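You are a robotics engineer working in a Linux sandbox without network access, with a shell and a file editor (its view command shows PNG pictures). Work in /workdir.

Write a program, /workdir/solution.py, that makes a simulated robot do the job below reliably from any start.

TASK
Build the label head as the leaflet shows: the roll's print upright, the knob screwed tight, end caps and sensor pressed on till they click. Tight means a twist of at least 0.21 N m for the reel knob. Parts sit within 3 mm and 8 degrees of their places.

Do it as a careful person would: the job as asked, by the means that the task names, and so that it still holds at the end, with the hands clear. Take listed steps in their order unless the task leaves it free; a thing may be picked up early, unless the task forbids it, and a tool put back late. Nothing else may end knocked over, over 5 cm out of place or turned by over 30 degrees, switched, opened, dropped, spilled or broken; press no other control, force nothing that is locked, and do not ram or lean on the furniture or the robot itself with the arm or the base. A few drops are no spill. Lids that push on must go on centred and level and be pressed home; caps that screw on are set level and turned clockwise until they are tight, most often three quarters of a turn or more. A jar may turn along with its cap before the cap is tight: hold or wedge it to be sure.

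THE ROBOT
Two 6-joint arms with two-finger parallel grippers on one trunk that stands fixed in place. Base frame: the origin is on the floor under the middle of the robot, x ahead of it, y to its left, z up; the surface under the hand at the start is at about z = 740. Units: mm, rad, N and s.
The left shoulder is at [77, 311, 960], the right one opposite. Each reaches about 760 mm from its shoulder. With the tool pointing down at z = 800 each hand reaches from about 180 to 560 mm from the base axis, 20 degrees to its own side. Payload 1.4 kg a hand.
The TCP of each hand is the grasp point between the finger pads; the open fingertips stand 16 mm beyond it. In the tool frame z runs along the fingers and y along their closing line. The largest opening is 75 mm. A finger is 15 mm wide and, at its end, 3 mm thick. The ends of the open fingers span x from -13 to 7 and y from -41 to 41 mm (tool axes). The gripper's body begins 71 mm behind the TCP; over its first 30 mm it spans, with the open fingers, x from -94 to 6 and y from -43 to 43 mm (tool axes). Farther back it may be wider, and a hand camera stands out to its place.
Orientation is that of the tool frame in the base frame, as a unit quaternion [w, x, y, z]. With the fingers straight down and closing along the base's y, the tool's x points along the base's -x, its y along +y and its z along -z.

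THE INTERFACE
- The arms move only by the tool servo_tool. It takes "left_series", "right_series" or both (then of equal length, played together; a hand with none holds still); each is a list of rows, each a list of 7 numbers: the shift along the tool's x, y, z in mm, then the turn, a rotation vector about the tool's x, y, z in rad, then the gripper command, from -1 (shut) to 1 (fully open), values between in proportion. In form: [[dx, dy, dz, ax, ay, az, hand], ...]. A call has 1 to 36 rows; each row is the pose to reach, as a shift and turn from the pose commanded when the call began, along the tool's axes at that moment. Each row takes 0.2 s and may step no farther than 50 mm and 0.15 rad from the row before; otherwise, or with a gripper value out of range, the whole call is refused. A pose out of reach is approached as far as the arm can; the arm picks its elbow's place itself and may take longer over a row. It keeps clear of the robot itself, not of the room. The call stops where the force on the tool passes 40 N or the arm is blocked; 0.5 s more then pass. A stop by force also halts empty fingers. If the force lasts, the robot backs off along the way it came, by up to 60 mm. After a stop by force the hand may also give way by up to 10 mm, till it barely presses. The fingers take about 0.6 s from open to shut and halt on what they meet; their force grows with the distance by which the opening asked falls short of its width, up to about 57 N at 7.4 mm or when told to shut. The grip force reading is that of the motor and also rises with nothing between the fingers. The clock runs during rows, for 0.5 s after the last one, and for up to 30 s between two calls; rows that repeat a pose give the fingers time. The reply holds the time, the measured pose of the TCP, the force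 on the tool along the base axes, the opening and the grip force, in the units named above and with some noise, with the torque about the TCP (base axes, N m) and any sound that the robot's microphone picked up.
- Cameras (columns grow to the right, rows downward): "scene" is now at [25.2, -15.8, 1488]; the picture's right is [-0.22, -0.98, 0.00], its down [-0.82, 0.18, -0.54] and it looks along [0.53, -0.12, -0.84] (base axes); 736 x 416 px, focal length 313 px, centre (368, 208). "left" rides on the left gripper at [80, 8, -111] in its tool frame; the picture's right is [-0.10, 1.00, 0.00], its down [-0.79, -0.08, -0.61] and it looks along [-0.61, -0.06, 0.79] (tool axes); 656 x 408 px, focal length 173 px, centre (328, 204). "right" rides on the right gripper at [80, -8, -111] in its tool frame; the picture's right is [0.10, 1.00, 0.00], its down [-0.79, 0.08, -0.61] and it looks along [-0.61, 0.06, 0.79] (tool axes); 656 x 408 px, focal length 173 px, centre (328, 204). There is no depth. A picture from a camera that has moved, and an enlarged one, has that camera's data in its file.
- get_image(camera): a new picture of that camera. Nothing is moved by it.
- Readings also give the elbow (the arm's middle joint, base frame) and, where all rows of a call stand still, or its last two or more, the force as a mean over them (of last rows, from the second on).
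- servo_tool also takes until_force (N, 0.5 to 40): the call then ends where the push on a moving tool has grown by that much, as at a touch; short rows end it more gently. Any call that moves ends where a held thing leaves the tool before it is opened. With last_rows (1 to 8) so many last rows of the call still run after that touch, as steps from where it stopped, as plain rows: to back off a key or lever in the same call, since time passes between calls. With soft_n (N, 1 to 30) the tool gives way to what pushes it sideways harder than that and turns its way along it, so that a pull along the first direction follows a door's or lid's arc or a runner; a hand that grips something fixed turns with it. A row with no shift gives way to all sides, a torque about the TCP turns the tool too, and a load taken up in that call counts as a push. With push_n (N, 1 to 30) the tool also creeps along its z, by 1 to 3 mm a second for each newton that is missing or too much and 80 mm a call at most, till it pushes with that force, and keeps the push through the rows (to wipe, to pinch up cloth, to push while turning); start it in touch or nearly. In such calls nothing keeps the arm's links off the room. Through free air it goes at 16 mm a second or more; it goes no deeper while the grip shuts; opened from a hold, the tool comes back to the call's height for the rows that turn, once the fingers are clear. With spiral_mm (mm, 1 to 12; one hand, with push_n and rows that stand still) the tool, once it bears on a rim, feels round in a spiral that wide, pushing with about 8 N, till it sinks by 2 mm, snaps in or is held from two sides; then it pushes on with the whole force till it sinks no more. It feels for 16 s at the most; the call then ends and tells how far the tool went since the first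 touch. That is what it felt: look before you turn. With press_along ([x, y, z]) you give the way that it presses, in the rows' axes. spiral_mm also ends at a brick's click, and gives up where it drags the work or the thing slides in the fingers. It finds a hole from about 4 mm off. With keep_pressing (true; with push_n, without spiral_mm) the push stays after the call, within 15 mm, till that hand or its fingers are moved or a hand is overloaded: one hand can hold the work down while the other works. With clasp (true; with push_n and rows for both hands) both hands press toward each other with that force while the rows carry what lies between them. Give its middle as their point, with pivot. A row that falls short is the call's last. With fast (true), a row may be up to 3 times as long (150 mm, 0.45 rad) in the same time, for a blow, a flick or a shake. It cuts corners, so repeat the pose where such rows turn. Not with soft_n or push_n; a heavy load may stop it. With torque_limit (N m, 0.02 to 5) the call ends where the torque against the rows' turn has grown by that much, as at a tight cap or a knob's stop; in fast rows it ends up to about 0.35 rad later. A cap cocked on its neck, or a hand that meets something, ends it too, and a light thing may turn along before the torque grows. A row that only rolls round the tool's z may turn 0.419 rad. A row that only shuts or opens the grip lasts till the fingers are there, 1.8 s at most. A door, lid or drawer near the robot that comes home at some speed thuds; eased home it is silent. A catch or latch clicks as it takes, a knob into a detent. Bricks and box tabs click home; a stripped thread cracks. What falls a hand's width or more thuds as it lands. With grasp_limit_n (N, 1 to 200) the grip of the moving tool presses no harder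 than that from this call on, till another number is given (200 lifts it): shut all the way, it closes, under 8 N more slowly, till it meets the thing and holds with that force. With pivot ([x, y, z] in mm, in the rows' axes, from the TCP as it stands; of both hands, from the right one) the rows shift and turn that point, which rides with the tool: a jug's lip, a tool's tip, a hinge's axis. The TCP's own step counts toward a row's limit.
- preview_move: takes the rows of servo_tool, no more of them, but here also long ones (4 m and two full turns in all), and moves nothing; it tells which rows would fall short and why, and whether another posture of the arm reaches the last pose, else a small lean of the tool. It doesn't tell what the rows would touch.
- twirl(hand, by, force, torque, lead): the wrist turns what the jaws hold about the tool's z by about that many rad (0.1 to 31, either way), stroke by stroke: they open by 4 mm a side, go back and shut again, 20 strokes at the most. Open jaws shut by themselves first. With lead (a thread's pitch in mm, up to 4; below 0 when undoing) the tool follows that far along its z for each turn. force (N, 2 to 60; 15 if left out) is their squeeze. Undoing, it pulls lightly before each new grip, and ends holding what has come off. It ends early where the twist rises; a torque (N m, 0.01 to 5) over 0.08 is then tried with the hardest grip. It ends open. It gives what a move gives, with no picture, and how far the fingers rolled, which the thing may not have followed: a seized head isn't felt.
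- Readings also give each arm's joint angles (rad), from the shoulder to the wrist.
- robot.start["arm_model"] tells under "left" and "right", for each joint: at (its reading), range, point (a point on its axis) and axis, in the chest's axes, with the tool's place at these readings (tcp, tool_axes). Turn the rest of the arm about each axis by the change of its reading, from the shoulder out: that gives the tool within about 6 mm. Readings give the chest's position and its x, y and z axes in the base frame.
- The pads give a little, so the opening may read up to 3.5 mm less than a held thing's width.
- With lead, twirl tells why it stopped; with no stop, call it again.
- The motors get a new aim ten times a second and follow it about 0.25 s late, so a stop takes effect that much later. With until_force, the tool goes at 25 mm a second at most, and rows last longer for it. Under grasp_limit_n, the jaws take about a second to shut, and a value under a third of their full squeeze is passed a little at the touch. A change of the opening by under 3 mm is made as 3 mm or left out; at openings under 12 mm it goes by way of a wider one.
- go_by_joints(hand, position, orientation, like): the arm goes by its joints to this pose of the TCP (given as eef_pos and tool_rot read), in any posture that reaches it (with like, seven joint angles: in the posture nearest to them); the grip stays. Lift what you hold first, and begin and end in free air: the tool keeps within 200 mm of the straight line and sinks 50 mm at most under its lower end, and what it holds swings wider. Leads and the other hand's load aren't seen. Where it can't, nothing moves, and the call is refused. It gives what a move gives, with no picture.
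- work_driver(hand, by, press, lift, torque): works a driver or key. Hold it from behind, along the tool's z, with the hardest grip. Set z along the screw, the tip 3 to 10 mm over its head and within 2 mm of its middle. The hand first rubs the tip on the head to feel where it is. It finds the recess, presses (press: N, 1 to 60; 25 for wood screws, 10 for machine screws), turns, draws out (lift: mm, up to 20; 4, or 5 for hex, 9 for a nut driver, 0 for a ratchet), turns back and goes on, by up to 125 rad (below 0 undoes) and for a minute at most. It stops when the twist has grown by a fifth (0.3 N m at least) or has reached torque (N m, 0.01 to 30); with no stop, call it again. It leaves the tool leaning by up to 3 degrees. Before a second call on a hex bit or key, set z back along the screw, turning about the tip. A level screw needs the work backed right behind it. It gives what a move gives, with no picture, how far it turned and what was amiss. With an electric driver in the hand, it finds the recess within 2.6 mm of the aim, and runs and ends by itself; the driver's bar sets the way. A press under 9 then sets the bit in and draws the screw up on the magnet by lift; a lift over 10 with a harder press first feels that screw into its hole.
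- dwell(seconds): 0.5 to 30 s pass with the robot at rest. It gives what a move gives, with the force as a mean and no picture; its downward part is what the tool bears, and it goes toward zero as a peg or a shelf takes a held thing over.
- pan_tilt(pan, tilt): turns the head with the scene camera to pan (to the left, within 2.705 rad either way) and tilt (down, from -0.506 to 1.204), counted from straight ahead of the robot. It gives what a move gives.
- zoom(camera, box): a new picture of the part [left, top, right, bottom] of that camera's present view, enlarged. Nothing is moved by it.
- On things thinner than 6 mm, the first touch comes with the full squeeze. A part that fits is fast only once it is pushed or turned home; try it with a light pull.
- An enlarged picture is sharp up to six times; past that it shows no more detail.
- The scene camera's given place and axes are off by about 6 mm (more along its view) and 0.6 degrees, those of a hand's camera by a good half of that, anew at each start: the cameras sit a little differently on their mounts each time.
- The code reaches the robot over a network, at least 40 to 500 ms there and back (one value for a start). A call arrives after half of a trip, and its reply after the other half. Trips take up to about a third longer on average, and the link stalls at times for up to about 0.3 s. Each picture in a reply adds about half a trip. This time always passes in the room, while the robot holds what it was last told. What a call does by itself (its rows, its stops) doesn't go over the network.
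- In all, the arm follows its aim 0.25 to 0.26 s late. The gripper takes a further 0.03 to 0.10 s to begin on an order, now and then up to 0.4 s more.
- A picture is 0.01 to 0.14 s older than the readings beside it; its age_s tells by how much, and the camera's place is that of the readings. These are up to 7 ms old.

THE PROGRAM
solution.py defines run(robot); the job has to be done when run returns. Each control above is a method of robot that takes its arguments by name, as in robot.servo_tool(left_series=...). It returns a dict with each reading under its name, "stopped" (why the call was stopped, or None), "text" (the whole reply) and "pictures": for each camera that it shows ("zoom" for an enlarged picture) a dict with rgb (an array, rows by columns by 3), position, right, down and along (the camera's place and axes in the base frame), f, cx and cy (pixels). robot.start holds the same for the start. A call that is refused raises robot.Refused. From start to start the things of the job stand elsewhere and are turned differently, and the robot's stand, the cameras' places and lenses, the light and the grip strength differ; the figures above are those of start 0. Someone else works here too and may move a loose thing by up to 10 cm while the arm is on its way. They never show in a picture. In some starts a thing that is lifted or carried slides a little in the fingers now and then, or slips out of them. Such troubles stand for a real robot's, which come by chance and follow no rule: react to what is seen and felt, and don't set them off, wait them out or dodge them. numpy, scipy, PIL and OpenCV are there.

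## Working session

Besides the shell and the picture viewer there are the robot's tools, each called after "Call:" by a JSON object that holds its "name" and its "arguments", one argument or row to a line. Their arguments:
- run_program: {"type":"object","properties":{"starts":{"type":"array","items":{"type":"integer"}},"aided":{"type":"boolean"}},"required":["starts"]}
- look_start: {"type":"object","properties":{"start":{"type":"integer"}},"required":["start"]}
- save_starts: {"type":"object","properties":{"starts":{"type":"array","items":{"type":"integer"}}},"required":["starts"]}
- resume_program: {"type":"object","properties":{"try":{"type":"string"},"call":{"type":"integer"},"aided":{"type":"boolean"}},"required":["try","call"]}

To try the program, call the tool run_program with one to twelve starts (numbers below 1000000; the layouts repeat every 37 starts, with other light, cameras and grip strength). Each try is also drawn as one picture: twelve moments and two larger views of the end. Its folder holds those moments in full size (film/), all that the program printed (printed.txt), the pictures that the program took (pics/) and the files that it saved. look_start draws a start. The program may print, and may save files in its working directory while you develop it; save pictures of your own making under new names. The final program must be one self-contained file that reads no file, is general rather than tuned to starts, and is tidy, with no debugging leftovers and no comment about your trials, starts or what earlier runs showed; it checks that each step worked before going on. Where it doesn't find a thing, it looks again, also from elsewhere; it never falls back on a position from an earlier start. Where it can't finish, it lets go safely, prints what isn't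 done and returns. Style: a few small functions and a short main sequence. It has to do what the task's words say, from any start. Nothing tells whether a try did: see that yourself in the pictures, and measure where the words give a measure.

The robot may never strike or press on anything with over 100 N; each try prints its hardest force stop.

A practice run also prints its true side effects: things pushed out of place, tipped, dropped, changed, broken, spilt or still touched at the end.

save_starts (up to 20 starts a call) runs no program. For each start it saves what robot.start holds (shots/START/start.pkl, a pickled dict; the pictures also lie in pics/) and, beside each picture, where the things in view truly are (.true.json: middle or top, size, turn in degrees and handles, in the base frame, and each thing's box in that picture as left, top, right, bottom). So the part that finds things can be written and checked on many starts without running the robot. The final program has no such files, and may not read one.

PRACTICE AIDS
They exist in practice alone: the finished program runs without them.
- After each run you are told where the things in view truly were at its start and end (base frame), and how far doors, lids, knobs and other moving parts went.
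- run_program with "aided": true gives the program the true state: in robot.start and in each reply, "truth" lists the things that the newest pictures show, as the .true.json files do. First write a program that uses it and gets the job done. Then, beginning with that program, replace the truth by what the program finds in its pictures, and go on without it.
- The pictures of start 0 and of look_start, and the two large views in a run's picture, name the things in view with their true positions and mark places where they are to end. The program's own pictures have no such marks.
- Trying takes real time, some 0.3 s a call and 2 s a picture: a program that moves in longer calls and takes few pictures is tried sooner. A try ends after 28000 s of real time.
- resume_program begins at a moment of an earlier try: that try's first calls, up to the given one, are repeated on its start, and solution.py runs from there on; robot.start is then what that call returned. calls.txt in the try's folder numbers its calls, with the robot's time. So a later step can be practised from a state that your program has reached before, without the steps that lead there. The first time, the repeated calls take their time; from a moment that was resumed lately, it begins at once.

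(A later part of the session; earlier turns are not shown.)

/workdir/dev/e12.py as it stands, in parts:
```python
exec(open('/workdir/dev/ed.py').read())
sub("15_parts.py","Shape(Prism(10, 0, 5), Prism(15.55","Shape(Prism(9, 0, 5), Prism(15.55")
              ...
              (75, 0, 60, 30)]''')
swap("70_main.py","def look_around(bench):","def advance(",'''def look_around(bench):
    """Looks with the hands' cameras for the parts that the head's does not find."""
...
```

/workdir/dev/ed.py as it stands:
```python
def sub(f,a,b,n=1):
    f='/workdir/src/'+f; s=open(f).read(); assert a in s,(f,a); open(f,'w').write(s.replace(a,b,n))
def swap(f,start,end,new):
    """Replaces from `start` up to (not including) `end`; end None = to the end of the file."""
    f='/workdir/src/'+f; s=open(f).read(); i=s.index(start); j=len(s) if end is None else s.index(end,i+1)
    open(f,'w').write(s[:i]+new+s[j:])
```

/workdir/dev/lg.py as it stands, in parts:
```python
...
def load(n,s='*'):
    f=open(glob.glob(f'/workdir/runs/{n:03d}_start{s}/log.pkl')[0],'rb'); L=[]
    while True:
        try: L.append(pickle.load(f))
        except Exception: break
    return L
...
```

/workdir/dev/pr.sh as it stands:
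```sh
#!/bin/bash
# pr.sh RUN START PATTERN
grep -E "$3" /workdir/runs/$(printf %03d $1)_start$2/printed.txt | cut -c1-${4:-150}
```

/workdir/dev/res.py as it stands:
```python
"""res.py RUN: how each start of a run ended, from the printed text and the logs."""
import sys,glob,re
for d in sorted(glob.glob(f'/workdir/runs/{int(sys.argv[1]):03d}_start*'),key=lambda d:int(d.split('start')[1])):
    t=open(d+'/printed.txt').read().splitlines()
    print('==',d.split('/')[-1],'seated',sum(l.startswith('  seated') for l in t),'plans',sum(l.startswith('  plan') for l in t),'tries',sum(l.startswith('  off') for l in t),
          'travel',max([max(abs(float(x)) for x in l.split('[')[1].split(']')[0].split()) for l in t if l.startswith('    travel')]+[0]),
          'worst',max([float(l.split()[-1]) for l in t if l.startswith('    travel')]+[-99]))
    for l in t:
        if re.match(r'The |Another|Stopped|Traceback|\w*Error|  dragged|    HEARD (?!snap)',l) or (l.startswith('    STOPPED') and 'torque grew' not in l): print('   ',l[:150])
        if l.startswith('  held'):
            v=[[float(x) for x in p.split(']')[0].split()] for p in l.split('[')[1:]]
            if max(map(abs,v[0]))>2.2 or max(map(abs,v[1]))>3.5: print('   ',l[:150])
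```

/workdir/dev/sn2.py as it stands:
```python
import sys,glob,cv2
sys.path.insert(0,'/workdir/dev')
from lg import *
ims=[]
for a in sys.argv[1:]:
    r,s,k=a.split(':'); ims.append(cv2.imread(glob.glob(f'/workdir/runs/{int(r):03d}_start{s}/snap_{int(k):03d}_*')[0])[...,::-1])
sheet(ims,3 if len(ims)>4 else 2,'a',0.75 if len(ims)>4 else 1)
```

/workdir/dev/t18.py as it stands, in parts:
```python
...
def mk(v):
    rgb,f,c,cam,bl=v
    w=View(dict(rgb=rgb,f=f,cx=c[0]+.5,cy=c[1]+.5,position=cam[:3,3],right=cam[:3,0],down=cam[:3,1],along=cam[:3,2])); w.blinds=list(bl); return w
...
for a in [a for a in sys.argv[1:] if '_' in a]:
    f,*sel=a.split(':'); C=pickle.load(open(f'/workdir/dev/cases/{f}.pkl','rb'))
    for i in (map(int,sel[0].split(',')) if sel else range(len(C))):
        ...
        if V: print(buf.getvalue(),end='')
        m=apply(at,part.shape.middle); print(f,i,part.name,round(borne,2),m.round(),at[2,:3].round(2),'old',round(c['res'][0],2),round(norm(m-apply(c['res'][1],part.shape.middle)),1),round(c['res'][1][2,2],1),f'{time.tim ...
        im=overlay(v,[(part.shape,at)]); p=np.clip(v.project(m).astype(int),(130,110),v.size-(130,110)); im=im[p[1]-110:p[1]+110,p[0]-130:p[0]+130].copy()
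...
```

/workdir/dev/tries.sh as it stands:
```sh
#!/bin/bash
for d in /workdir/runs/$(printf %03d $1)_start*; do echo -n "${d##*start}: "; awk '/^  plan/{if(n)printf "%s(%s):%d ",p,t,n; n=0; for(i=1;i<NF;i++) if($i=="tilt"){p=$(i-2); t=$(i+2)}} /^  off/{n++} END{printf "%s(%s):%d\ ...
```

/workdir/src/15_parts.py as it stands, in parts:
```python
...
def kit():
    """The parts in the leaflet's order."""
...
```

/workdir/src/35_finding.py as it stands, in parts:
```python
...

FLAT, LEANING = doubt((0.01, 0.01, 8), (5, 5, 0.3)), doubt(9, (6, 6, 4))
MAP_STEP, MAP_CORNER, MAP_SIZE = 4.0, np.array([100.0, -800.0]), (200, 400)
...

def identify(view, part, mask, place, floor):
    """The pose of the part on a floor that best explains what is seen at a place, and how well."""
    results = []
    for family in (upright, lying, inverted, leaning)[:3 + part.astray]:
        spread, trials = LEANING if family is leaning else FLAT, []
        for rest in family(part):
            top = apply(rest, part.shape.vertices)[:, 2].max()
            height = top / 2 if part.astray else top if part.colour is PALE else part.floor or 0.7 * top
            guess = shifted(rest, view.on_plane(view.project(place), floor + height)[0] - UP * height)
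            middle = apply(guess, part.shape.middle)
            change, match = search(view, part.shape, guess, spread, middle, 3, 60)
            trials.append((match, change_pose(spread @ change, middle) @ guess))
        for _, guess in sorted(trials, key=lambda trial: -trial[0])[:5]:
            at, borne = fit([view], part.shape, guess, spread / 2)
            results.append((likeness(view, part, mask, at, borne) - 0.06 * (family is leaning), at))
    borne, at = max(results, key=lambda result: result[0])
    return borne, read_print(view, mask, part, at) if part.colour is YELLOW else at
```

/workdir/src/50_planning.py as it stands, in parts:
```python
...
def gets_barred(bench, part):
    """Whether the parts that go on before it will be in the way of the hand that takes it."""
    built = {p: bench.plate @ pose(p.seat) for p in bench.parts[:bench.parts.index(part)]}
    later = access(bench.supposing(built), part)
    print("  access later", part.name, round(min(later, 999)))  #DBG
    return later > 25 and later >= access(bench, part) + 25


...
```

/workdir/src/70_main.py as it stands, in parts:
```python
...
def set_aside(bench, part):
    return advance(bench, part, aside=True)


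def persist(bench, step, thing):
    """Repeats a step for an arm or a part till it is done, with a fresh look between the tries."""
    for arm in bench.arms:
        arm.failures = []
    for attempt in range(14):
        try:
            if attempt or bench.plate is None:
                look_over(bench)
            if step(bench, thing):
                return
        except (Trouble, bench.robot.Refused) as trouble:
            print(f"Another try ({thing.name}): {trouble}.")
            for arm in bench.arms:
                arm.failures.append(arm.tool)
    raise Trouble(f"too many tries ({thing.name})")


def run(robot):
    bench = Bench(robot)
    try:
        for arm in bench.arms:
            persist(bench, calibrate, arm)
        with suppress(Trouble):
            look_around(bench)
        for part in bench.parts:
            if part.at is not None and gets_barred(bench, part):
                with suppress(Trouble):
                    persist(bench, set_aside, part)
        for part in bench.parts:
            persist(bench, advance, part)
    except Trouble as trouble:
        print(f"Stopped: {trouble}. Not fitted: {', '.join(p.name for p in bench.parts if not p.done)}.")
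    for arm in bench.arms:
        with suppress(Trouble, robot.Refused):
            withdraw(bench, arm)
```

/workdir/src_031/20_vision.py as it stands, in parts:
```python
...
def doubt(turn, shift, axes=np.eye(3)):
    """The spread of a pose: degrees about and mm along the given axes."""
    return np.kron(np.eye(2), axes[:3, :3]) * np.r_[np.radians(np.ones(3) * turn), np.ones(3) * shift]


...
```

```bash
cd /workdir && cat > dev/t20.py <<'E'
exec(open('/workdir/dev/t18.py').read().split('ims=[]')[0])
import inspect
SRC=open('/workdir/src/35_finding.py').read(); base=SRC[SRC.index('def identify('):]
TRUE={'33_42':[0,7,8,10,15],'33_46':[0,4,5,6,10,15,22,23,24,25]}
C={f:pickle.load(open(f'/workdir/dev/cases/{f}.pkl','rb')) for f in TRUE}
def test(name,*subs,lean=None):
    global LEANING
    s=base
    for a,b in subs: assert a in s; s=s.replace(a,b)
    exec(s,globals()); LEANING=doubt(9,(6,6,4)) if lean is None else lean; rng=np.random.default_rng(1); o=[]; t0=time.time()
    for f in TRUE:
        for i in TRUE[f]:
            c=C[f][i]; part=kit()[c['part']]; part.astray=True; v=mk(c['view']); r=[]
            for k in range(3):
                with contextlib.redirect_stdout(io.StringIO()): r.append(identify(v,part,c['mask'],c['place']+(k>0)*np.r_[rng.normal(size=2)*5,0],c['floor'])[0])
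            o.append(r)
    o=np.array(o); print(name,f'{time.time()-t0:.0f}s',o.mean().round(3),' '.join('/'.join(f'{x*100:.0f}' for x in r) for r in o),flush=True)
if sys.argv[1]=='1':
    test('base')
    test('top12',('[:5]','[:12]'))
    test('top12 wide',('[:5]','[:12]'),lean=doubt(9,(10,10,4)))
else:
    test('4x150 wide',('3, 60','4, 150'),lean=doubt(9,(10,10,4)))
    test('4x150 wide top10',('3, 60','4, 150'),('[:5]','[:10]'),lean=doubt(9,(10,10,4)))
E
(timeout 560 python dev/t20.py 1 & timeout 560 python dev/t20.py 2; wait)
```

```text
base 78s 0.717 66/65/62 61/62/62 71/72/70 68/47/47 91/91/91 40/23/65 69/69/69 87/87/87 87/87/84 74/75/76 57/54/56 87/88/88 76/77/77 82/82/82 72/73/73
4x150 wide 119s 0.744 65/61/64 62/62/61 72/71/71 70/72/72 91/91/90 60/59/70 69/69/69 87/87/87 86/87/86 76/76/75 58/60/56 87/88/87 76/77/78 82/82/82 72/73/73
top12 123s 0.727 66/65/62 62/63/62 71/72/70 68/48/72 91/91/91 40/26/69 69/69/69 87/87/87 87/87/84 74/75/76 60/56/60 87/88/88 76/77/77 82/82/82 72/73/73
4x150 wide top10 156s 0.745 65/65/66 62/62/61 72/71/71 70/72/73 91/91/90 60/59/70 69/69/69 87/87/87 86/87/86 76/76/75 58/60/56 87/88/87 76/77/78 82/82/82 72/73/73
top12 wide 114s 0.745 65/64/65 62/63/62 71/72/70 68/71/72 91/91/91 59/67/68 69/69/69 87/87/87 87/87/84 74/75/76 60/56/59 87/88/88 76/77/77 82/82/82 72/73/73
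```

```bash
cd /workdir && python - <<'E'
exec(open('/workdir/dev/ed.py').read())
sub("35_finding.py","doubt(9, (6, 6, 4))","doubt(9, (10, 10, 4))")
sub("35_finding.py","[:5]:","[:10 if family is leaning else 4]:")
E
(python dev/cases.py 32 47 100; python dev/cases.py 33 42 70; python dev/t18.py b 32_47 33_42 > /tmp/p1.txt) & (python dev/cases.py 32 50 100; python dev/cases.py 33 46 60;  python dev/t18.py 32_50 33_46 > /tmp/p2.txt); wait; cat /tmp/p1.txt /tmp/p2.txt | awk '{for(i=1;i<=NF;i++) if($i=="old"){o=$(i+1); d=$(i+2)}; n=$0; sub(/ \[.*/,"",n); k=split(n,a," "); s=a[k]; if ((s-o)^2>0.002 || (d>1.5 && s>0.4)) print}' | cut -c1-120; cat /tmp/p1.txt /tmp/p2.txt | wc -l
```

```text
end 101 End()
14
end 101 End()
13
end 61 End()
17
end 71 End()
26
33_42 14 back guide roller 0.07 [337. 579. 761.] [0. 0. 1.] old 0.15 33.6 -0.0 0s
33_42 20 front guide roller 0.07 [337. 579. 761.] [0. 0. 1.] old 0.15 33.6 -0.0 1s
70
```

```bash
cd /workdir && cat > dev/e13.py <<'E'
exec(open('/workdir/dev/ed.py').read())
sub("70_main.py",'''def persist(''','''def fetch_early(bench, part):
    """Sets the part aside now if the work would shut it in; gives whether nothing is left to do about that."""
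    return part.at is None or not gets_barred(bench, part) or set_aside(bench, part)


def persist(''')
sub("70_main.py",'''            if part.at is not None and gets_barred(bench, part):
                with suppress(Trouble):
                    persist(bench, set_aside, part)
''','''            with suppress(Trouble):
                persist(bench, fetch_early, part)
''')
sub("70_main.py","except (Trouble, bench.robot.Refused) as trouble","except (Trouble, ValueError, bench.robot.Refused) as trouble")
E
python dev/e13.py && dev/mk.sh
```

```text
(no output)
```

Call:
{"name": "run_program", "arguments": {
  "starts": [38,41,52,37,39,44]
}}

```text
start 38: the program ran to its end; ended at 1571 s after 855 calls; force stops 0; side effects: none; picture: runs/034_start38/film.png
truly, at the start (base frame, mm): label head plate middle [571.0, 58.0, 786.0], turned -78.0 degrees; reel hub middle [646.0, 406.0, 762.0], turned 5.0 degrees; narrow label roll middle [441.0, 288.0, 760.0], turned -156.0 degrees; reel disc middle [383.0, 1.0, 747.0], turned 155.0 degrees; guide roller middle [712.0, 90.0, 761.0], turned -103.0 degrees; guide roller middle [378.0, 90.0, 761.0], turned 125.0 degrees; drive roller middle [438.0, -261.0, 761.0], turned -50.0 degrees; card core middle [638.0, -345.0, 761.0], turned 161.0 degrees; peel block middle [588.0, -264.0, 761.0], turned 86.0 degrees; reel knob middle [430.0, 133.0, 748.0], turned 139.0 degrees; end cap middle [562.0, -429.0, 747.0], turned -60.0 degrees; gap sensor middle [480.0, -374.0, 749.0], turned 155.0 degrees
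truly, at the end (base frame, mm): label head plate middle [571.0, 58.0, 786.0], turned -78.0 degrees; reel hub middle [573.0, 150.0, 781.0], turned -56.0 degrees; narrow label roll middle [573.0, 150.0, 782.0], turned -120.0 degrees; reel disc middle [572.0, 151.0, 811.0], turned 77.0 degrees; guide roller middle [521.0, 77.0, 780.0], turned -116.0 degrees; guide roller middle [608.0, 78.0, 780.0], turned 42.0 degrees; drive roller middle [605.0, 19.0, 780.0], turned 14.0 degrees; card core middle [628.0, -38.0, 780.0], turned -162.0 degrees; peel block middle [548.0, -49.0, 777.0], turned 103.0 degrees; reel knob middle [572.0, 150.0, 827.0], turned 39.0 degrees; end cap middle [521.0, 78.0, 808.0], turned 130.0 degrees; end cap middle [608.0, 78.0, 808.0], turned -122.0 degrees; gap sensor middle [533.0, 19.0, 780.0], turned 103.0 degrees
.........................................................................................................................................................................................................................................................................................................................................................................................................................................................................................................................................................................................................................................................................................................................................................................................................................................................................................................................................................................................................................................................................................................................................................................................................................................................................................................................................................................................................................................................................................................................................................................................................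..........................................................................................................................................................................................................................................................................................................................................................................................................................................................................................................................................................................................................................................................................................................................................................................................................................................................................................................................................................................................

start 41: the program ran to its end; ended at 988 s after 544 calls; force stops 0; side effects: none; picture: runs/034_start41/film.png
truly, at the start (base frame, mm): label head plate middle [456.0, 32.0, 786.0], turned 8.0 degrees; reel hub middle [302.0, 219.0, 762.0], turned -93.0 degrees; narrow label roll middle [271.0, 335.0, 760.0], turned 32.0 degrees; reel disc middle [407.0, 249.0, 747.0], turned 163.0 degrees; guide roller middle [481.0, -96.0, 761.0], turned -152.0 degrees; guide roller middle [417.0, 355.0, 761.0], turned -91.0 degrees; drive roller middle [310.0, -278.0, 761.0], turned 56.0 degrees; card core middle [385.0, -214.0, 761.0], turned 30.0 degrees; peel block middle [293.0, -177.0, 761.0], turned 141.0 degrees; reel knob middle [497.0, 170.0, 748.0], turned -131.0 degrees; end cap middle [418.0, -144.0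, 747.0], turned -154.0 degrees; end cap middle [375.0, -333.0, 747.0], turned -42.0 degrees; gap sensor middle [547.0, -424.0, 749.0], turned 141.0 degrees
truly, at the end (base frame, mm): label head plate middle [455.0, 32.0, 786.0], turned 8.0 degrees; reel hub middle [364.0, 39.0, 781.0], turned 10.0 degrees; narrow label roll middle [365.0, 39.0, 782.0], turned -10.0 degrees; reel disc middle [364.0, 40.0, 811.0], turned 153.0 degrees; guide roller middle [439.0, 69.0, 780.0], turned 141.0 degrees; guide roller middle [432.0, -17.0, 780.0], turned 112.0 degrees; drive roller middle [497.0, 63.0, 780.0], turned -172.0 degrees; card core middle [556.0, 83.0, 780.0], turned -166.0 degrees; peel block middle [560.0, 0.0, 777.0], turned -172.0 degrees; reel knob middle [364.0, 39.0, 827.0], turned -81.0 degrees; end cap middle [432.0, -17.0, 808.0], turned -64.0 degrees; end cap middle [438.0, 70.0, 808.0], turned 43.0 degrees; gap sensor middle [491.0, -9.0, 780.0], turned -173.0 degrees
.................................................................................................................................................................................................................................................................................................................................................................................................................................................................................................................................................................................................................................................................................................................................................................................................................................................................................................................................................................................................................................................................................................................................................................................................................................................................................................................................................................................................................................................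..................................................................................................................................................................................................................................................................................................................................................................................................................................................................................................................................................................................................................................................................................................................................................................................................................................................................................................................................................................................................................................................................................................................................................

start 52: the program ran to its end; ended at 985 s after 569 calls; force stops 0; side effects: none; picture: runs/034_start52/film.png
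truly, at the start (base frame, mm): label head plate middle [478.0, -113.0, 786.0], turned -102.0 degrees; reel hub middle [370.0, 107.0, 762.0], turned 23.0 degrees; narrow label roll middle [377.0, 329.0, 760.0], turned -9.0 degrees; reel disc middle [515.0, 183.0, 747.0], turned 140.0 degrees; guide roller middle [659.0, 131.0, 761.0], turned -148.0 degrees; guide roller middle [620.0, -73.0, 761.0], turned 26.0 degrees; drive roller middle [345.0, -490.0, 761.0], turned 49.0 degrees; card core middle [408.0, -328.0, 761.0], turned -170.0 degrees; peel block middle [341.0, -405.0, 761.0], turned -79.0 degrees; reel knob middle [380.0, 244.0, 748.0], turned 115.0 degrees; end cap middle [634.0, -167.0, 747.0], turned 144.0 degrees; end cap middle [631.0, -253.0, 747.0], turned -162.0 degrees; gap sensor middle [639.0, -345.0, 749.0], turned 174.0 degrees
truly, at the end (base frame, mm): label head plate middle [478.0, -113.0, 786.0], turned -102.0 degrees; reel hub middle [517.0, -29.0, 781.0], turned -61.0 degrees; narrow label roll middle [517.0, -29.0, 782.0], turned -4.0 degrees; reel disc middle [517.0, -30.0, 811.0], turned 11.0 degrees; guide roller middle [441.0, -73.0, 780.0], turned 160.0 degrees; guide roller middle [520.0, -110.0, 780.0], turned 50.0 degrees; drive roller middle [493.0, -162.0, 780.0], turned 167.0 degrees; card core middle [491.0, -224.0, 780.0], turned 66.0 degrees; peel block middle [413.0, -201.0, 777.0], turned 79.0 degrees; reel knob middle [517.0, -29.0, 827.0], turned -60.0 degrees; end cap middle [520.0, -110.0, 808.0], turned 53.0 degrees; end cap middle [441.0, -74.0, 808.0], turned 148.0 degrees; gap sensor middle [428.0, -133.0, 780.0], turned -103.0 degrees
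................................................................................................................................................................................................................................................................................................................................................................................................................................................................................................................................................................................................................................................................................................................................................................................................................................................................................................................................................................................................................................................................................................................................................................................................................................................................................................................................................................................................................................................................................................................................................................................................................................................................................................................................................................................................................................................................................................................................................................................................................................................................................................................................................................................................................................................................................................................................................................................................................................................................................................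...................................................................................................

start 37: the program ran to its end; ended at 1103 s after 612 calls; force stops 0; side effects: none; picture: runs/034_start37/film.png
truly, at the start (base frame, mm): label head plate middle [509.0, -111.0, 786.0], turned -89.0 degrees; reel hub middle [367.0, 202.0, 762.0], turned -20.0 degrees; narrow label roll middle [510.0, 292.0, 760.0], turned 60.0 degrees; reel disc middle [496.0, 153.0, 747.0], turned -140.0 degrees; guide roller middle [583.0, 234.0, 761.0], turned 54.0 degrees; guide roller middle [724.0, 263.0, 761.0], turned 53.0 degrees; drive roller middle [356.0, 33.0, 761.0], turned -13.0 degrees; card core middle [657.0, -253.0, 761.0], turned -80.0 degrees; peel block middle [378.0, -218.0, 761.0], turned 116.0 degrees; reel knob middle [301.0, 353.0, 748.0], turned 13.0 degrees; end cap middle [595.0, 179.0, 747.0], turned -128.0 degrees; end cap middle [634.0, -348.0, 747.0], turned 135.0 degrees; gap sensor middle [299.0, -360.0, 749.0], turned -36.0 degrees
truly, at the end (base frame, mm): label head plate middle [484.0, -199.0, 786.0], turned -93.0 degrees; reel hub middle [510.0, -111.0, 781.0], turned -135.0 degrees; narrow label roll middle [509.0, -111.0, 782.0], turned -9.0 degrees; reel disc middle [510.0, -111.0, 811.0], turned -140.0 degrees; guide roller middle [442.0, -166.0, 780.0], turned -53.0 degrees; guide roller middle [525.0, -190.0, 780.0], turned -16.0 degrees; drive roller middle [507.0, -246.0, 780.0], turned 177.0 degrees; card core middle [514.0, -308.0, 780.0], turned -123.0 degrees; peel block middle [434.0, -297.0, 777.0], turned -93.0 degrees; reel knob middle [510.0, -111.0, 827.0], turned -35.0 degrees; end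 cap middle [441.0, -167.0, 808.0], turned 130.0 degrees; end cap middle [525.0, -190.0, 808.0], turned 61.0 degrees; gap sensor middle [438.0, -227.0, 780.0], turned -94.0 degrees
...........................................................................................................................................................................................................................................................................................................................................................................................................................................................................................................................................................................................................................................................................................................................................................................................................................................................................................................................................................................................................................................................................................................................................................................................................................................................................................................................................................................................................................................................................................................................................................................................................................................................................................................................................................................................................................................................................................................................................................................................................................................................................................................................................................................................................................................................................................................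........................................................................................................................................................................................................................................................................................

start 39: the program ran to its end; ended at 880 s after 513 calls; force stops 0; side effects: none; picture: runs/034_start39/film.png
truly, at the start (base frame, mm): label head plate middle [378.0, -177.0, 786.0], turned 175.0 degrees; reel hub middle [383.0, 330.0, 762.0], turned -90.0 degrees; narrow label roll middle [430.0, 123.0, 760.0], turned 68.0 degrees; reel disc middle [305.0, 10.0, 747.0], turned -33.0 degrees; guide roller middle [357.0, 254.0, 761.0], turned 19.0 degrees; guide roller middle [476.0, 273.0, 761.0], turned 91.0 degrees; drive roller middle [293.0, -301.0, 761.0], turned 126.0 degrees; card core middle [468.0, -483.0, 761.0], turned 65.0 degrees; peel block middle [300.0, -477.0, 761.0], turned 40.0 degrees; reel knob middle [343.0, 175.0, 748.0], turned -163.0 degrees; end cap middle [448.0, 49.0, 747.0], turned 32.0 degrees; end cap middle [581.0, -336.0, 747.0], turned 34.0 degrees; gap sensor middle [508.0, -417.0, 749.0], turned -52.0 degrees
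truly, at the end (base frame, mm): label head plate middle [378.0, -178.0, 786.0], turned 175.0 degrees; reel hub middle [466.0, -206.0, 781.0], turned 114.0 degrees; narrow label roll middle [467.0, -206.0, 782.0], turned -18.0 degrees; reel disc middle [466.0, -206.0, 811.0], turned -176.0 degrees; guide roller middle [411.0, -135.0, 780.0], turned -100.0 degrees; guide roller middle [386.0, -218.0, 780.0], turned 163.0 degrees; drive roller middle [331.0, -199.0, 780.0], turned 86.0 degrees; card core middle [270.0, -205.0, 780.0], turned 126.0 degrees; peel block middle [282.0, -124.0, 777.0], turned -5.0 degrees; reel knob middle [466.0, -206.0, 827.0], turned -81.0 degrees; end cap middle [411.0, -136.0, 808.0], turned -120.0 degrees; end cap middle [386.0, -219.0, 808.0], turned -144.0 degrees; gap sensor middle [352.0, -131.0, 780.0], turned 175.0 degrees
...................................................................................................................................................................................................................................................................................................................................................................................................................................................................................................................................................................................................................................................................................................................................................................................................................................................................................................................................................................................................................................................................................................................................................................................................................................................................................................................................................................................................................................................................................................................................................................................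................................................................................................................................................................................................................................................................................................................................................................................................................................................................................................................................................................................................................................................................................................................................................................................................................................................................................................................................................................................................................

start 44: the program ran to its end; ended at 978 s after 524 calls; force stops 0; side effects: none; picture: runs/034_start44/film.png
truly, at the start (base frame, mm): label head plate middle [431.0, -76.0, 786.0], turned -9.0 degrees; reel hub middle [573.0, 357.0, 762.0], turned 137.0 degrees; narrow label roll middle [365.0, 409.0, 760.0], turned 127.0 degrees; reel disc middle [423.0, 216.0, 747.0], turned 136.0 degrees; guide roller middle [632.0, 146.0, 761.0], turned -180.0 degrees; guide roller middle [419.0, 111.0, 761.0], turned 24.0 degrees; drive roller middle [415.0, -320.0, 761.0], turned 141.0 degrees; card core middle [523.0, -253.0, 761.0], turned -133.0 degrees; peel block middle [473.0, -378.0, 761.0], turned 102.0 degrees; reel knob middle [529.0, 197.0, 748.0], turned 109.0 degrees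; end cap middle [337.0, -216.0, 747.0], turned -107.0 degrees; end cap middle [636.0, -274.0, 747.0], turned 39.0 degrees; gap sensor middle [666.0, -193.0, 749.0], turned -66.0 degrees
truly, at the end (base frame, mm): label head plate middle [431.0, -76.0, 786.0], turned -9.0 degrees; reel hub middle [345.0, -42.0, 781.0], turned -109.0 degrees; narrow label roll middle [346.0, -42.0, 782.0], turned 37.0 degrees; reel disc middle [345.0, -42.0, 811.0], turned 101.0 degrees; guide roller middle [425.0, -34.0, 780.0], turned 72.0 degrees; guide roller middle [393.0, -116.0, 780.0], turned -106.0 degrees; drive roller middle [479.0, -59.0, 780.0], turned 81.0 degrees; card core middle [541.0, -58.0, 780.0], turned -134.0 degrees; peel block middle [521.0, -137.0, 777.0], turned 170.0 degrees; reel knob middle [345.0, -42.0, 827.0], turned 4.0 degrees; end cap middle [425.0, -35.0, 808.0], turned -38.0 degrees; end cap middle [394.0, -116.0, 808.0], turned 28.0 degrees; gap sensor middle [453.0, -126.0, 780.0], turned 171.0 degrees
.......................................................................................................................................................................................................................................................................................................................................................................................................................................................................................................................................................................................................................................................................................................................................................................................................................................................................................................................................................................................................................................................................................................................................................................................................................................................................................................................................................................................................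............................................................................................................................................................................................................................................................................................................................................................................................................................................................................................................................................................................................................................................................................................................................................................................................................................................................................................................................................................................................................................................................................................................................................................................................
```

```bash
cd /workdir; python dev/res.py 34 | uniq -c; dev/tries.sh 34; dev/pr.sh 34 38 "plan|Another|hidden" 140
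```

```text
      1 == 034_start37 seated 12 plans 17 tries 13 travel 7.0 worst -0.4
      1     Another try (left): the plate was not seen in one place throughout.
      1       held front end cap [ 2.48  1.18 -1.5 ] [-0.09  0.48  0.05] 1.6 0.77 0.77
      1       held gap sensor [ 2.48  0.61 -2.96] [ 0.39 -3.17 -0.16] 0.9 0.89 0.83
      1       held gap sensor [ 1.53  0.63 -2.24] [-1.32 -0.24 -0.31] 0.7 0.78 0.77
      1 == 034_start38 seated 12 plans 19 tries 32 travel 11.1 worst -0.1
      1       held reel knob [-2.41 -1.34  1.81] [-0.19 -1.28  0.08] 1.6 0.99 0.99
      1         STOPPED stopped in row 11 (left hand): the held thing left the tool; the commanded pose is now the measured one .0] | left joints allow a turn abo
      1     Another try (front guide roller): it slipped out of the fingers.
      1       held gap sensor [ 1.93  0.17 -2.37] [ 0.04  0.25 -0.25] 0.4 0.52 0.59
      1 == 034_start39 seated 12 plans 15 tries 12 travel 5.8 worst -0.8
      1       held front guide roller [ 0.31  2.23 -1.52] [ 0.14 -0.67 -0.04] 2.2 0.86 0.86
      1       held gap sensor [ 0.36 -0.28  5.43] [-0.02  6.4   0.24] 3.2 0.76 0.76
      1 == 034_start41 seated 12 plans 17 tries 12 travel 5.9 worst -0.3
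      1     Another try (card core): it is no longer where it was.
      1 == 034_start44 seated 12 plans 14 tries 18 travel 5.6 worst -0.4
      1     Another try (reel disc): it is no longer where it was.
      1       held gap sensor [ 1.25 -0.35 -2.74] [ 0.47 -0.9   0.23] 0.5 0.71 0.69
      1       held gap sensor [ 1.58 -0.12 -2.64] [-0.02 -0.2   0.09] 0.1 0.69 0.7
      1 == 034_start52 seated 12 plans 14 tries 14 travel 7.5 worst -0.2
      1       held gap sensor [ 2.13 -0.43  2.53] [-0.16  5.9  -0.28] 3.0 0.77 0.77
37: hub(30):1 roll(0):1 disc(18):1 knob(12):1 roller(6):1 roller(36):2 cap(30):1 cap(36):1 core(36):1 roller(6):1 block(0):1 sensor(12):1
38: hub(36):8 roll(24):1 disc(24):2 knob(24):1 roller(36):4 roller(18):1 cap(36):2 cap(18):2 core(42):1 roller(42):1 block(24):1 sensor(30):8
39: hub(0):1 roll(24):1 disc(0):1 knob(-12):1 roller(6):1 roller(24):1 cap(-6):1 cap(-6):1 core(-6):1 roller(0):1 block(-6):1 sensor(12):1
41: hub(0):1 roll(-6):1 disc(0):1 knob(0):1 roller(18):1 roller(0):1 cap(18):1 cap(0):1 core(24):1 roller(12):1 block(42):1 sensor(18):1
44: hub(-12):4 roll(0):1 disc(0):1 knob(0):1 roller(36):4 roller(24):1 cap(0):1 cap(30):1 core(24):1 roller(12):1 block(12):1 sensor(6):1
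52: hub(24):1 roll(30):1 disc(30):1 knob(36):1 roller(36):2 roller(36):1 cap(36):1 cap(30):1 core(0):1 roller(6):1 block(0):2 sensor(12):1
  plan reel hub left tilt 36 36 h 24 cost 15.1 0.0 from [647. 393. 740.] to [574. 138. 759.]
  plan label roll left tilt 24 24 h 20 cost 7.0 0.0 from [442. 276. 740.] to [574. 139. 762.]
  plan reel disc left tilt 24 24 h 12 cost 6.8 0.0 from [385. -11. 740.] to [575. 137. 803.]
  plan reel knob left tilt 24 24 h 9 cost 26.7 0.0 from [432. 121. 740.] to [575. 137. 818.]
  plan back guide roller left tilt 36 36 h 25 cost 19.4 0.0 from [380.  78. 740.] to [610.  65. 759.]
  plan front guide roller left tilt 54 54 h 32 cost 79.0 18.2 from [708.  64. 740.] to [380. 196. 740.]
  plan front guide roller left tilt -12 -12 h 18 cost 3.8 0.0 from [383. 198. 740.] to [522.  66. 759.]
Another try (front guide roller): it slipped out of the fingers.
  plan front guide roller left tilt 0 0 h 21 cost 0.2 47.6 from [490. 226. 750.] to [406.  18. 750.]
  plan front guide roller right tilt 48 -42 h 18 cost 15.8 18.5 from [405.  19. 750.] to [ 396. -116.  740.]
  plan front guide roller left tilt 18 18 h 18 cost 4.5 0.0 from [ 396. -116.  740.] to [522.  66. 759.]
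  plan back end cap right tilt -6 -6 h 8 cost 0.9 29.2 from [ 566. -442.  739.] to [400.   0. 740.]
  plan back end cap left tilt 36 36 h 9 cost 15.2 0.0 from [401.   2. 740.] to [609.  67. 801.]
  plan front end cap right tilt 24 24 h 8 cost 53.7 17.8 from [ 629. -263.  740.] to [ 400. -104.  740.]
  loose front end cap hidden
  loose front end cap hidden
  plan front end cap left tilt 18 18 h 8 cost 3.8 0.0 from [ 402. -103.  740.] to [522.  66. 801.]
  plan card core right tilt 42 42 h 20 cost 20.6 0.0 from [ 641. -357.  740.] to [630. -53. 759.]
  plan drive roller right tilt 42 42 h 18 cost 21.6 0.0 from [ 440. -274.  741.] to [608.   9. 759.]
  plan peel block right tilt 24 24 h 18 cost 8.8 0.0 from [ 591. -276.  740.] to [550. -59. 756.]
  plan gap sensor right tilt -36 54 h 22 cost 16.4 24.5 from [ 473. -408.  749.] to [400.   4. 740.]
  plan gap sensor left tilt 30 30 h 22 cost 10.5 0.0 from [402.   6. 740.] to [534.   8. 756.]
```

View /workdir/runs/034_start38/film.png

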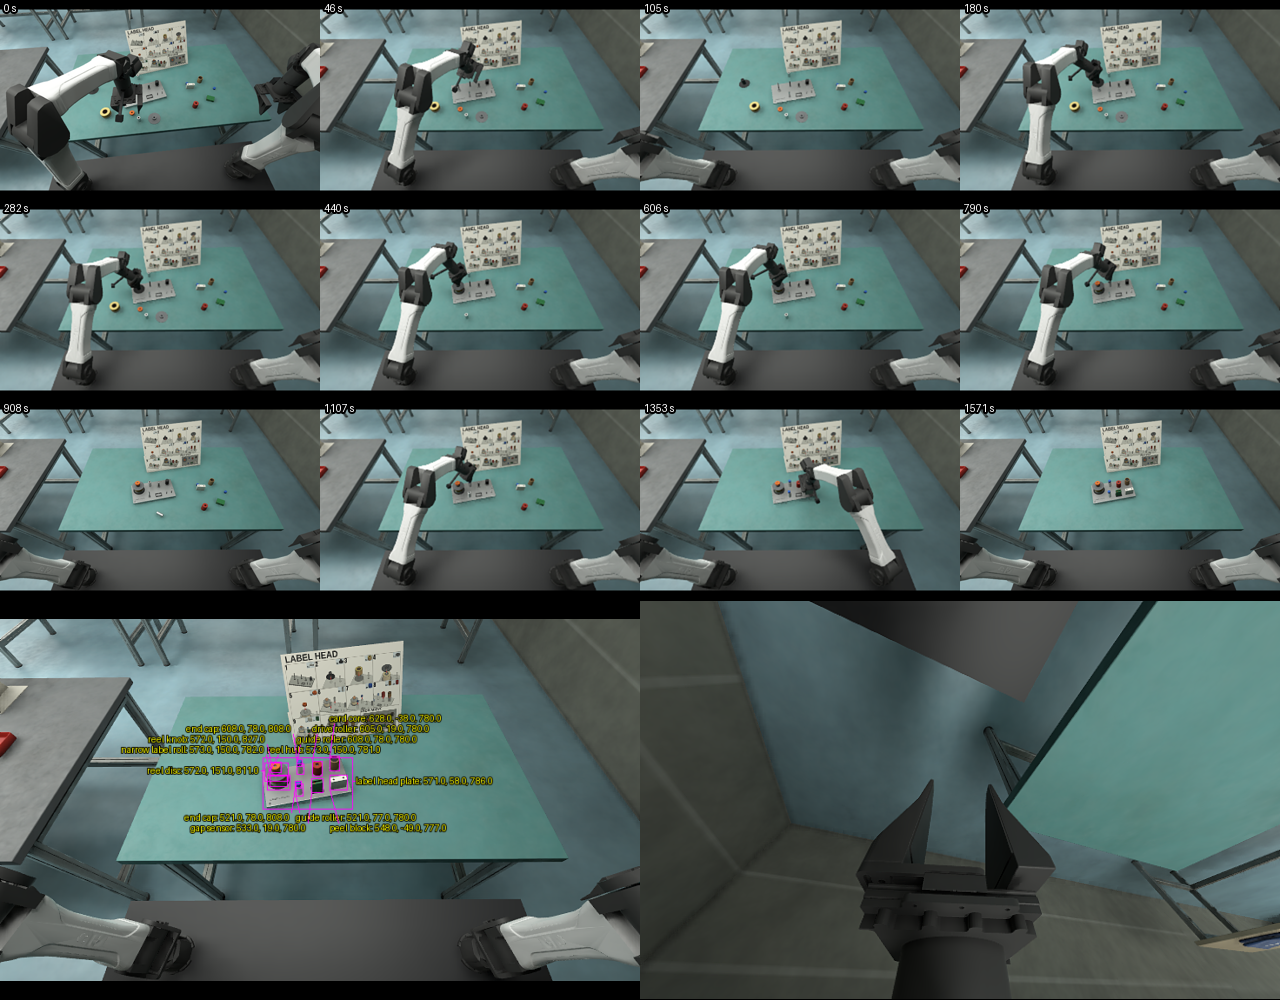

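```bash
cd /workdir && grep -E "errors" runs/034_start38/printed.txt; awk '/plan reel hub/{f=1} /plan label/{f=0} f' runs/034_start38/printed.txt | grep -E "off|bear|held|plate|seated hub|settle" | cut -c1-125 | head -64
```

```text
  errors [-0.1 -0.6  1.1 -0.7  1.4 -1.2] [  1.3 -14.4   0.5] [0.  0.1 0.1] [0.1 3.9 5.3] 0.96
  errors [ 0.5  0.1  0.6  1.8 -1.5 -3.7] [ 11.9 -14.    0.6] [ 0.1 -0.2 -0.1] [ 0.4 -0.7  0.7] 1.04
    settle [-0.19 -0.13  2.45] [ 0.04 -0.02 -0.04] [ 0.1 -0.7  0.8]
  held reel hub [-0.11 -1.24 -0.26] [ 0.12 -0.03 -0.09] 1.3 0.8 0.8
    snap 3 held call 93
  held reel hub [ 0.07  0.03 -0.13] [ 0.04  0.01 -0.03] 0.0 0.84 0.84
    snap 4 held call 97
  plate [ 0.31 -2.17  0.66] [-0.21 -0.13 -0.22] 0.88
    settle [-0.59  1.83 -2.13] [ 0.15  0.46 -0.38] [-2.9  0.2 -0.5]
    settle [-0.7   0.23 -2.43] [ 0.04  0.33 -0.01] [ 0.3  0.7 -0.4]
    settle [ 0.12  0.23 -0.72] [-0.1   0.28  0.11] [-0.4  0.8 -0.4]
  held reel hub [ 0.06 -0.01 -0.12] [-0.01  0.01  0.01] 0.0 0.84 0.84
    snap 6 held call 102
  plate [-0.02 -0.82  0.75] [-0.28 -0.06 -0.02] 0.9
  off (0, 0) [ 1.09  1.83 -0.06] [0.34 0.03 0.11] 0.74
    settle [-0.37 -0.4   0.17] [ 0.07 -0.29  0.13] [-0.4  0.  -0.1]
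  bear 70.0 3.0 [ 0.86 -0.66 72.3 ] [ 0.15 -0.12 -0.27] [-0.3  0.8  3.1] False
    settle [ 1.19 -1.21  2.08] [ 0.14 -0.2   0.11] [-0.5  0.5 -0.6]
    settle [ 1.68 -1.41  1.29] [-0.02 -0.22  0.16] [0.9 0.5 0.1]
    settle [-1.18 -0.19 -3.22] [ 0.32  0.09 -0.01] [ 1.4  0.3 -1.4]
  held reel hub [ 0.07  0.02 -0.13] [ 0.01 -0.   -0.01] 0.0 0.84 0.84
    snap 8 held call 110
  plate [0.52 1.37 0.67] [-0.27 -0.04  0.15] 0.88
  off (0, 0) [ 2.5  -1.2  -2.79] [-0.24 -0.08 -0.2 ] 0.74
    settle [-0.78 -0.91 -1.02] [-0.07  0.08 -0.01] [ 1.2 -1.   0.4]
    settle [-0.68 -0.7  -1.22] [-0.12  0.09 -0.16] [-1.3  0.2 -0.6]
    settle [ 0.43 -0.22  1.26] [-0.21 -0.26 -0.06] [-1.1  1.1 -0.3]
  bear 70.0 3.0 [-0.86 -0.11 72.67] [ 0.05  0.11 -0.4 ] [ 0.9 -0.2  3.7] False
    settle [-0.5   1.21  0.96] [ 0.11 -0.05 -0.07] [0.2 0.4 0.1]
  held reel hub [ 0.07 -0.02 -0.14] [ 0.01  0.04 -0.01] 0.0 0.83 0.84
    snap 10 held call 118
  plate [0.12 0.64 0.59] [-0.24 -0.03  0.02] 0.88
  off (1.5, 0) [1.15 1.06 0.89] [-0.07 -0.17  0.14] 0.73
    settle [0.17 0.54 1.52] [-0.03 -0.05 -0.  ] [-0.9 -0.1 -1.3]
    settle [0.06 0.14 1.43] [-0.11  0.01  0.03] [-0.9 -0.2  0.3]
  bear 70.0 3.0 [ 0.81  1.77 72.56] [ 0.45 -0.3  -0.25] [ 0.5 -0.4  2.4] False
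    settle [-0.58 -1.41 -3.08] [ 0.22  0.25 -0.42] [-2.4 -0.4 -1.4]
    settle [ 0.24 -1.73  0.72] [ 0.08 -0.07  0.3 ] [-1.8  0.4 -1.3]
    settle [ 0.43 -0.83  0.82] [ 0.08 -0.06  0.3 ] [ 0.6 -0.2  0. ]
  held reel hub [ 0.05  0.04 -0.08] [ 0.02 -0.02 -0.01] 0.0 0.82 0.81
    snap 12 held call 127
  plate [ 0.04  0.65 -0.03] [-0.28  0.31  0.1 ] 0.92
  off (-1.5, 0) [3.35 0.43 1.43] [ 0.43 -0.5  -0.29] 0.74
    settle [ 0.11 -0.23  1.13] [-0.3  -0.07  0.29] [ 1.2 -0.3  0. ]
  bear 70.0 3.0 [-1.22  0.97 73.34] [ 0.09 -0.12  0.01] [0.3 0.8 2.2] False
    settle [1.7  1.01 5.33] [-0.37 -0.33  0.21] [-0.5 -0.2 -1.2]
    settle [1.27 1.22 3.33] [-0.37 -0.33  0.21] [ 2.8 -0.6 -0.4]
    settle [-1.26  0.73 -0.99] [ 0.17 -0.08 -0.13] [-1.5  1.8 -0.7]
  held reel hub [ 0.04 -0.01 -0.06] [ 0.    0.01 -0.  ] 0.0 0.84 0.84
    snap 14 held call 135
  plate [-0.82 -1.78  0.44] [-0.19 -0.14 -0.24] 0.9
  off (0, 1.2) [-0.58  2.62 -1.38] [-0.53 -0.1   0.36] 0.73
    settle [ 1.06  1.16 -1.68] [-0.05  0.24 -0.25] [2.2 0.2 0.3]
    settle [ 0.04  0.47 -3.08] [ 0.01  0.33 -0.27] [0.  1.  0.4]
    settle [-0.36  0.56 -3.29] [ 0.18  0.28 -0.06] [ 0.5 -0.6  0.4]
  bear 70.0 3.0 [-0.59  0.01 72.4 ] [ 0.27  0.07 -0.08] [-2.4  0.7  2.8] False
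    settle [ 0.    0.59 -0.61] [ 0.08  0.17 -0.13] [ 0.8  0.2 -1.1]
  held reel hub [ 0.03 -0.   -0.09] [-0.    0.01  0.  ] 0.0 0.84 0.85
    snap 16 held call 143
  plate [ 0.01 -0.37  0.56] [-0.34 -0.01  0.02] 0.91
  off (0, -1.2) [ 1.25  1.22 -0.39] [ 0.07  0.06 -0.  ] 0.75
    settle [-0.79  0.41 -1.25] [-0.12  0.11  0.19] [1.5 0.  0.5]
    settle [ 0.35 -0.    1.76] [-0.23  0.08  0.39] [ 2.1  0.4 -1. ]
    settle [0.24 0.2  1.45] [-0.32 -0.03  0.32] [ 0.8 -0.2 -0.1]
  bear 70.0 3.0 [ 0.85  0.81 72.97] [ 0.05 -0.26  0.09] [0.7 0.4 2.7] False
    settle [-0.25 -0.01  0.85] [-0.1  -0.25  0.15] [ 0.2  0.8 -1.1]
```

```bash
cd /workdir && awk '/plan gap sensor left/{f=1} f' runs/034_start38/printed.txt | grep -E "off|bear|held|snap .* held" | cut -c1-125 | awk '/^    snap/{printf " #%s",$2; next}{printf "\n%s",$0}' | head -48
```

```text
  held gap sensor [-0.2  -1.17 -0.2 ] [0.39 0.34 0.68] 1.2 0.76 0.77 #157
  held gap sensor [ 0.64 -0.06 -0.59] [-0.2   0.36  0.15] 0.3 0.63 0.61 #158
  held gap sensor [ 1.93  0.17 -2.37] [ 0.04  0.25 -0.25] 0.4 0.52 0.59 #160
  off (0, 0) [ 0.8  -1.07 -0.1 ] [ 0.03 -0.   -0.01] 0.77
  bear 3.0 3.0 [-3.17  2.9   6.42] [-0.42  0.05 -0.33] [-0.5 -0.9  1.8] False
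  held gap sensor [ 0.93  0.06 -1.7 ] [-0.03 -0.01  0.12] 0.1 0.54 0.55 #162
  off (0, 0) [-1.28 -1.5  -0.41] [-0.18 -0.19 -0.28] 0.76
  bear 3.0 3.0 [-2.33  3.65  6.72] [-0.19 -0.15 -0.15] [-1.2  0.3  1.2] False
  held gap sensor [ 0.72  0.06 -1.22] [ 0.01  0.   -0.02] 0.0 0.59 0.59 #164
  off (1.5, 0) [-1.95 -1.69  1.15] [-0.35  0.36  0.36] 0.77
  bear 3.0 3.0 [-3.14  3.91  7.22] [-0.04  0.42 -0.25] [-3.7 -0.2  1.6] False
  held gap sensor [ 0.54  0.04 -0.95] [ 0.15  0.03 -0.23] 0.0 0.52 0.53 #166
  off (-1.5, 0) [-1.63 -0.86 -1.12] [ 0.17  0.29 -0.12] 0.77
  bear 3.0 3.0 [-1.44  4.07  6.45] [ 0.11  0.03 -0.28] [-2.7  0.3  1.8] False
  held gap sensor [ 0.78  0.03 -1.11] [ 0.18  0.   -0.21] 0.1 0.67 0.68 #168
  off (0, 1.2) [-1.93 -1.98  2.32] [-0.03  0.19  0.29] 0.75
  bear 3.0 3.0 [3.09 1.28 7.17] [-0.38 -1.04  0.44] [-1.9  0.2  2.3] False
  held gap sensor [ 0.91  0.16 -1.4 ] [-0.09 -0.01  0.15] 0.1 0.62 0.61 #170
  off (0, -1.2) [-0.36 -2.53 -0.52] [-0.13 -0.06 -0.12] 0.78
  bear 3.0 3.0 [-4.16  2.3   7.58] [-0.21  0.19 -0.3 ] [-2.1  0.2  1.8] False
  held gap sensor [ 0.37 -0.05 -0.72] [ 0.18 -0.03 -0.15] 0.1 0.68 0.65 #172
  off (3, 0) [-1.77 -3.3   2.  ] [-0.37  0.27  0.06] 0.74
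  bear 3.0 3.0 [-5.42  1.74  7.16] [-0.3   0.42 -0.29] [-1.4  0.1  1.9] False
  held gap sensor [ 1.1   0.26 -1.64] [-0.27 -0.13  0.42] 0.2 0.55 0.54 #174
  off (-3, 0) [-0.4  -1.97 -1.  ] [-0.44  0.32 -0.45] 0.79
  bear 3.0 3.0 [1.95 1.48 2.09] [-0.74 -0.74  0.29] [-0.9  0.3  0.4] False
  bear -0.9 3.0 [2.05 1.43 1.56] [-0.18 -0.56  0.13] [-2.9  0.8  1.1] False
  bear 1.6 6 [2.07 1.78 0.86] [-0.11 -0.65  0.1 ] [ 1.  -0.4  5.2] False
  bear 0.9 9 [2.83 1.79 0.05] [ 0.   -0.56  0.17] [ 0.6 -1.2  7.8] False
  bear 0.1 12 [ 3.23  1.98 -0.93] [-0.1  -0.79  0.2 ] [ 1.5  0.3 12.2] False
  bear -0.9 15 [ 4.71  2.3  -2.03] [ 0.26 -1.    0.33] [-3.2  1.1 13.6] False
  bear -2.0 18 [ 4.67  3.11 -3.83] [ 0.38 -1.19  0.2 ] [ 0.  -0.7 16.4] True
  bear -3.8 0.0 [-0.15  1.71  1.64] [-0.06 -0.24 -0.15] [ 3.  -0.9  0.1] True
```

```bash
cd /workdir && python dev/sn2.py 34:38:156 34:38:157 34:38:158 34:38:160 34:38:4 34:38:7
```

```text
(no output)
```

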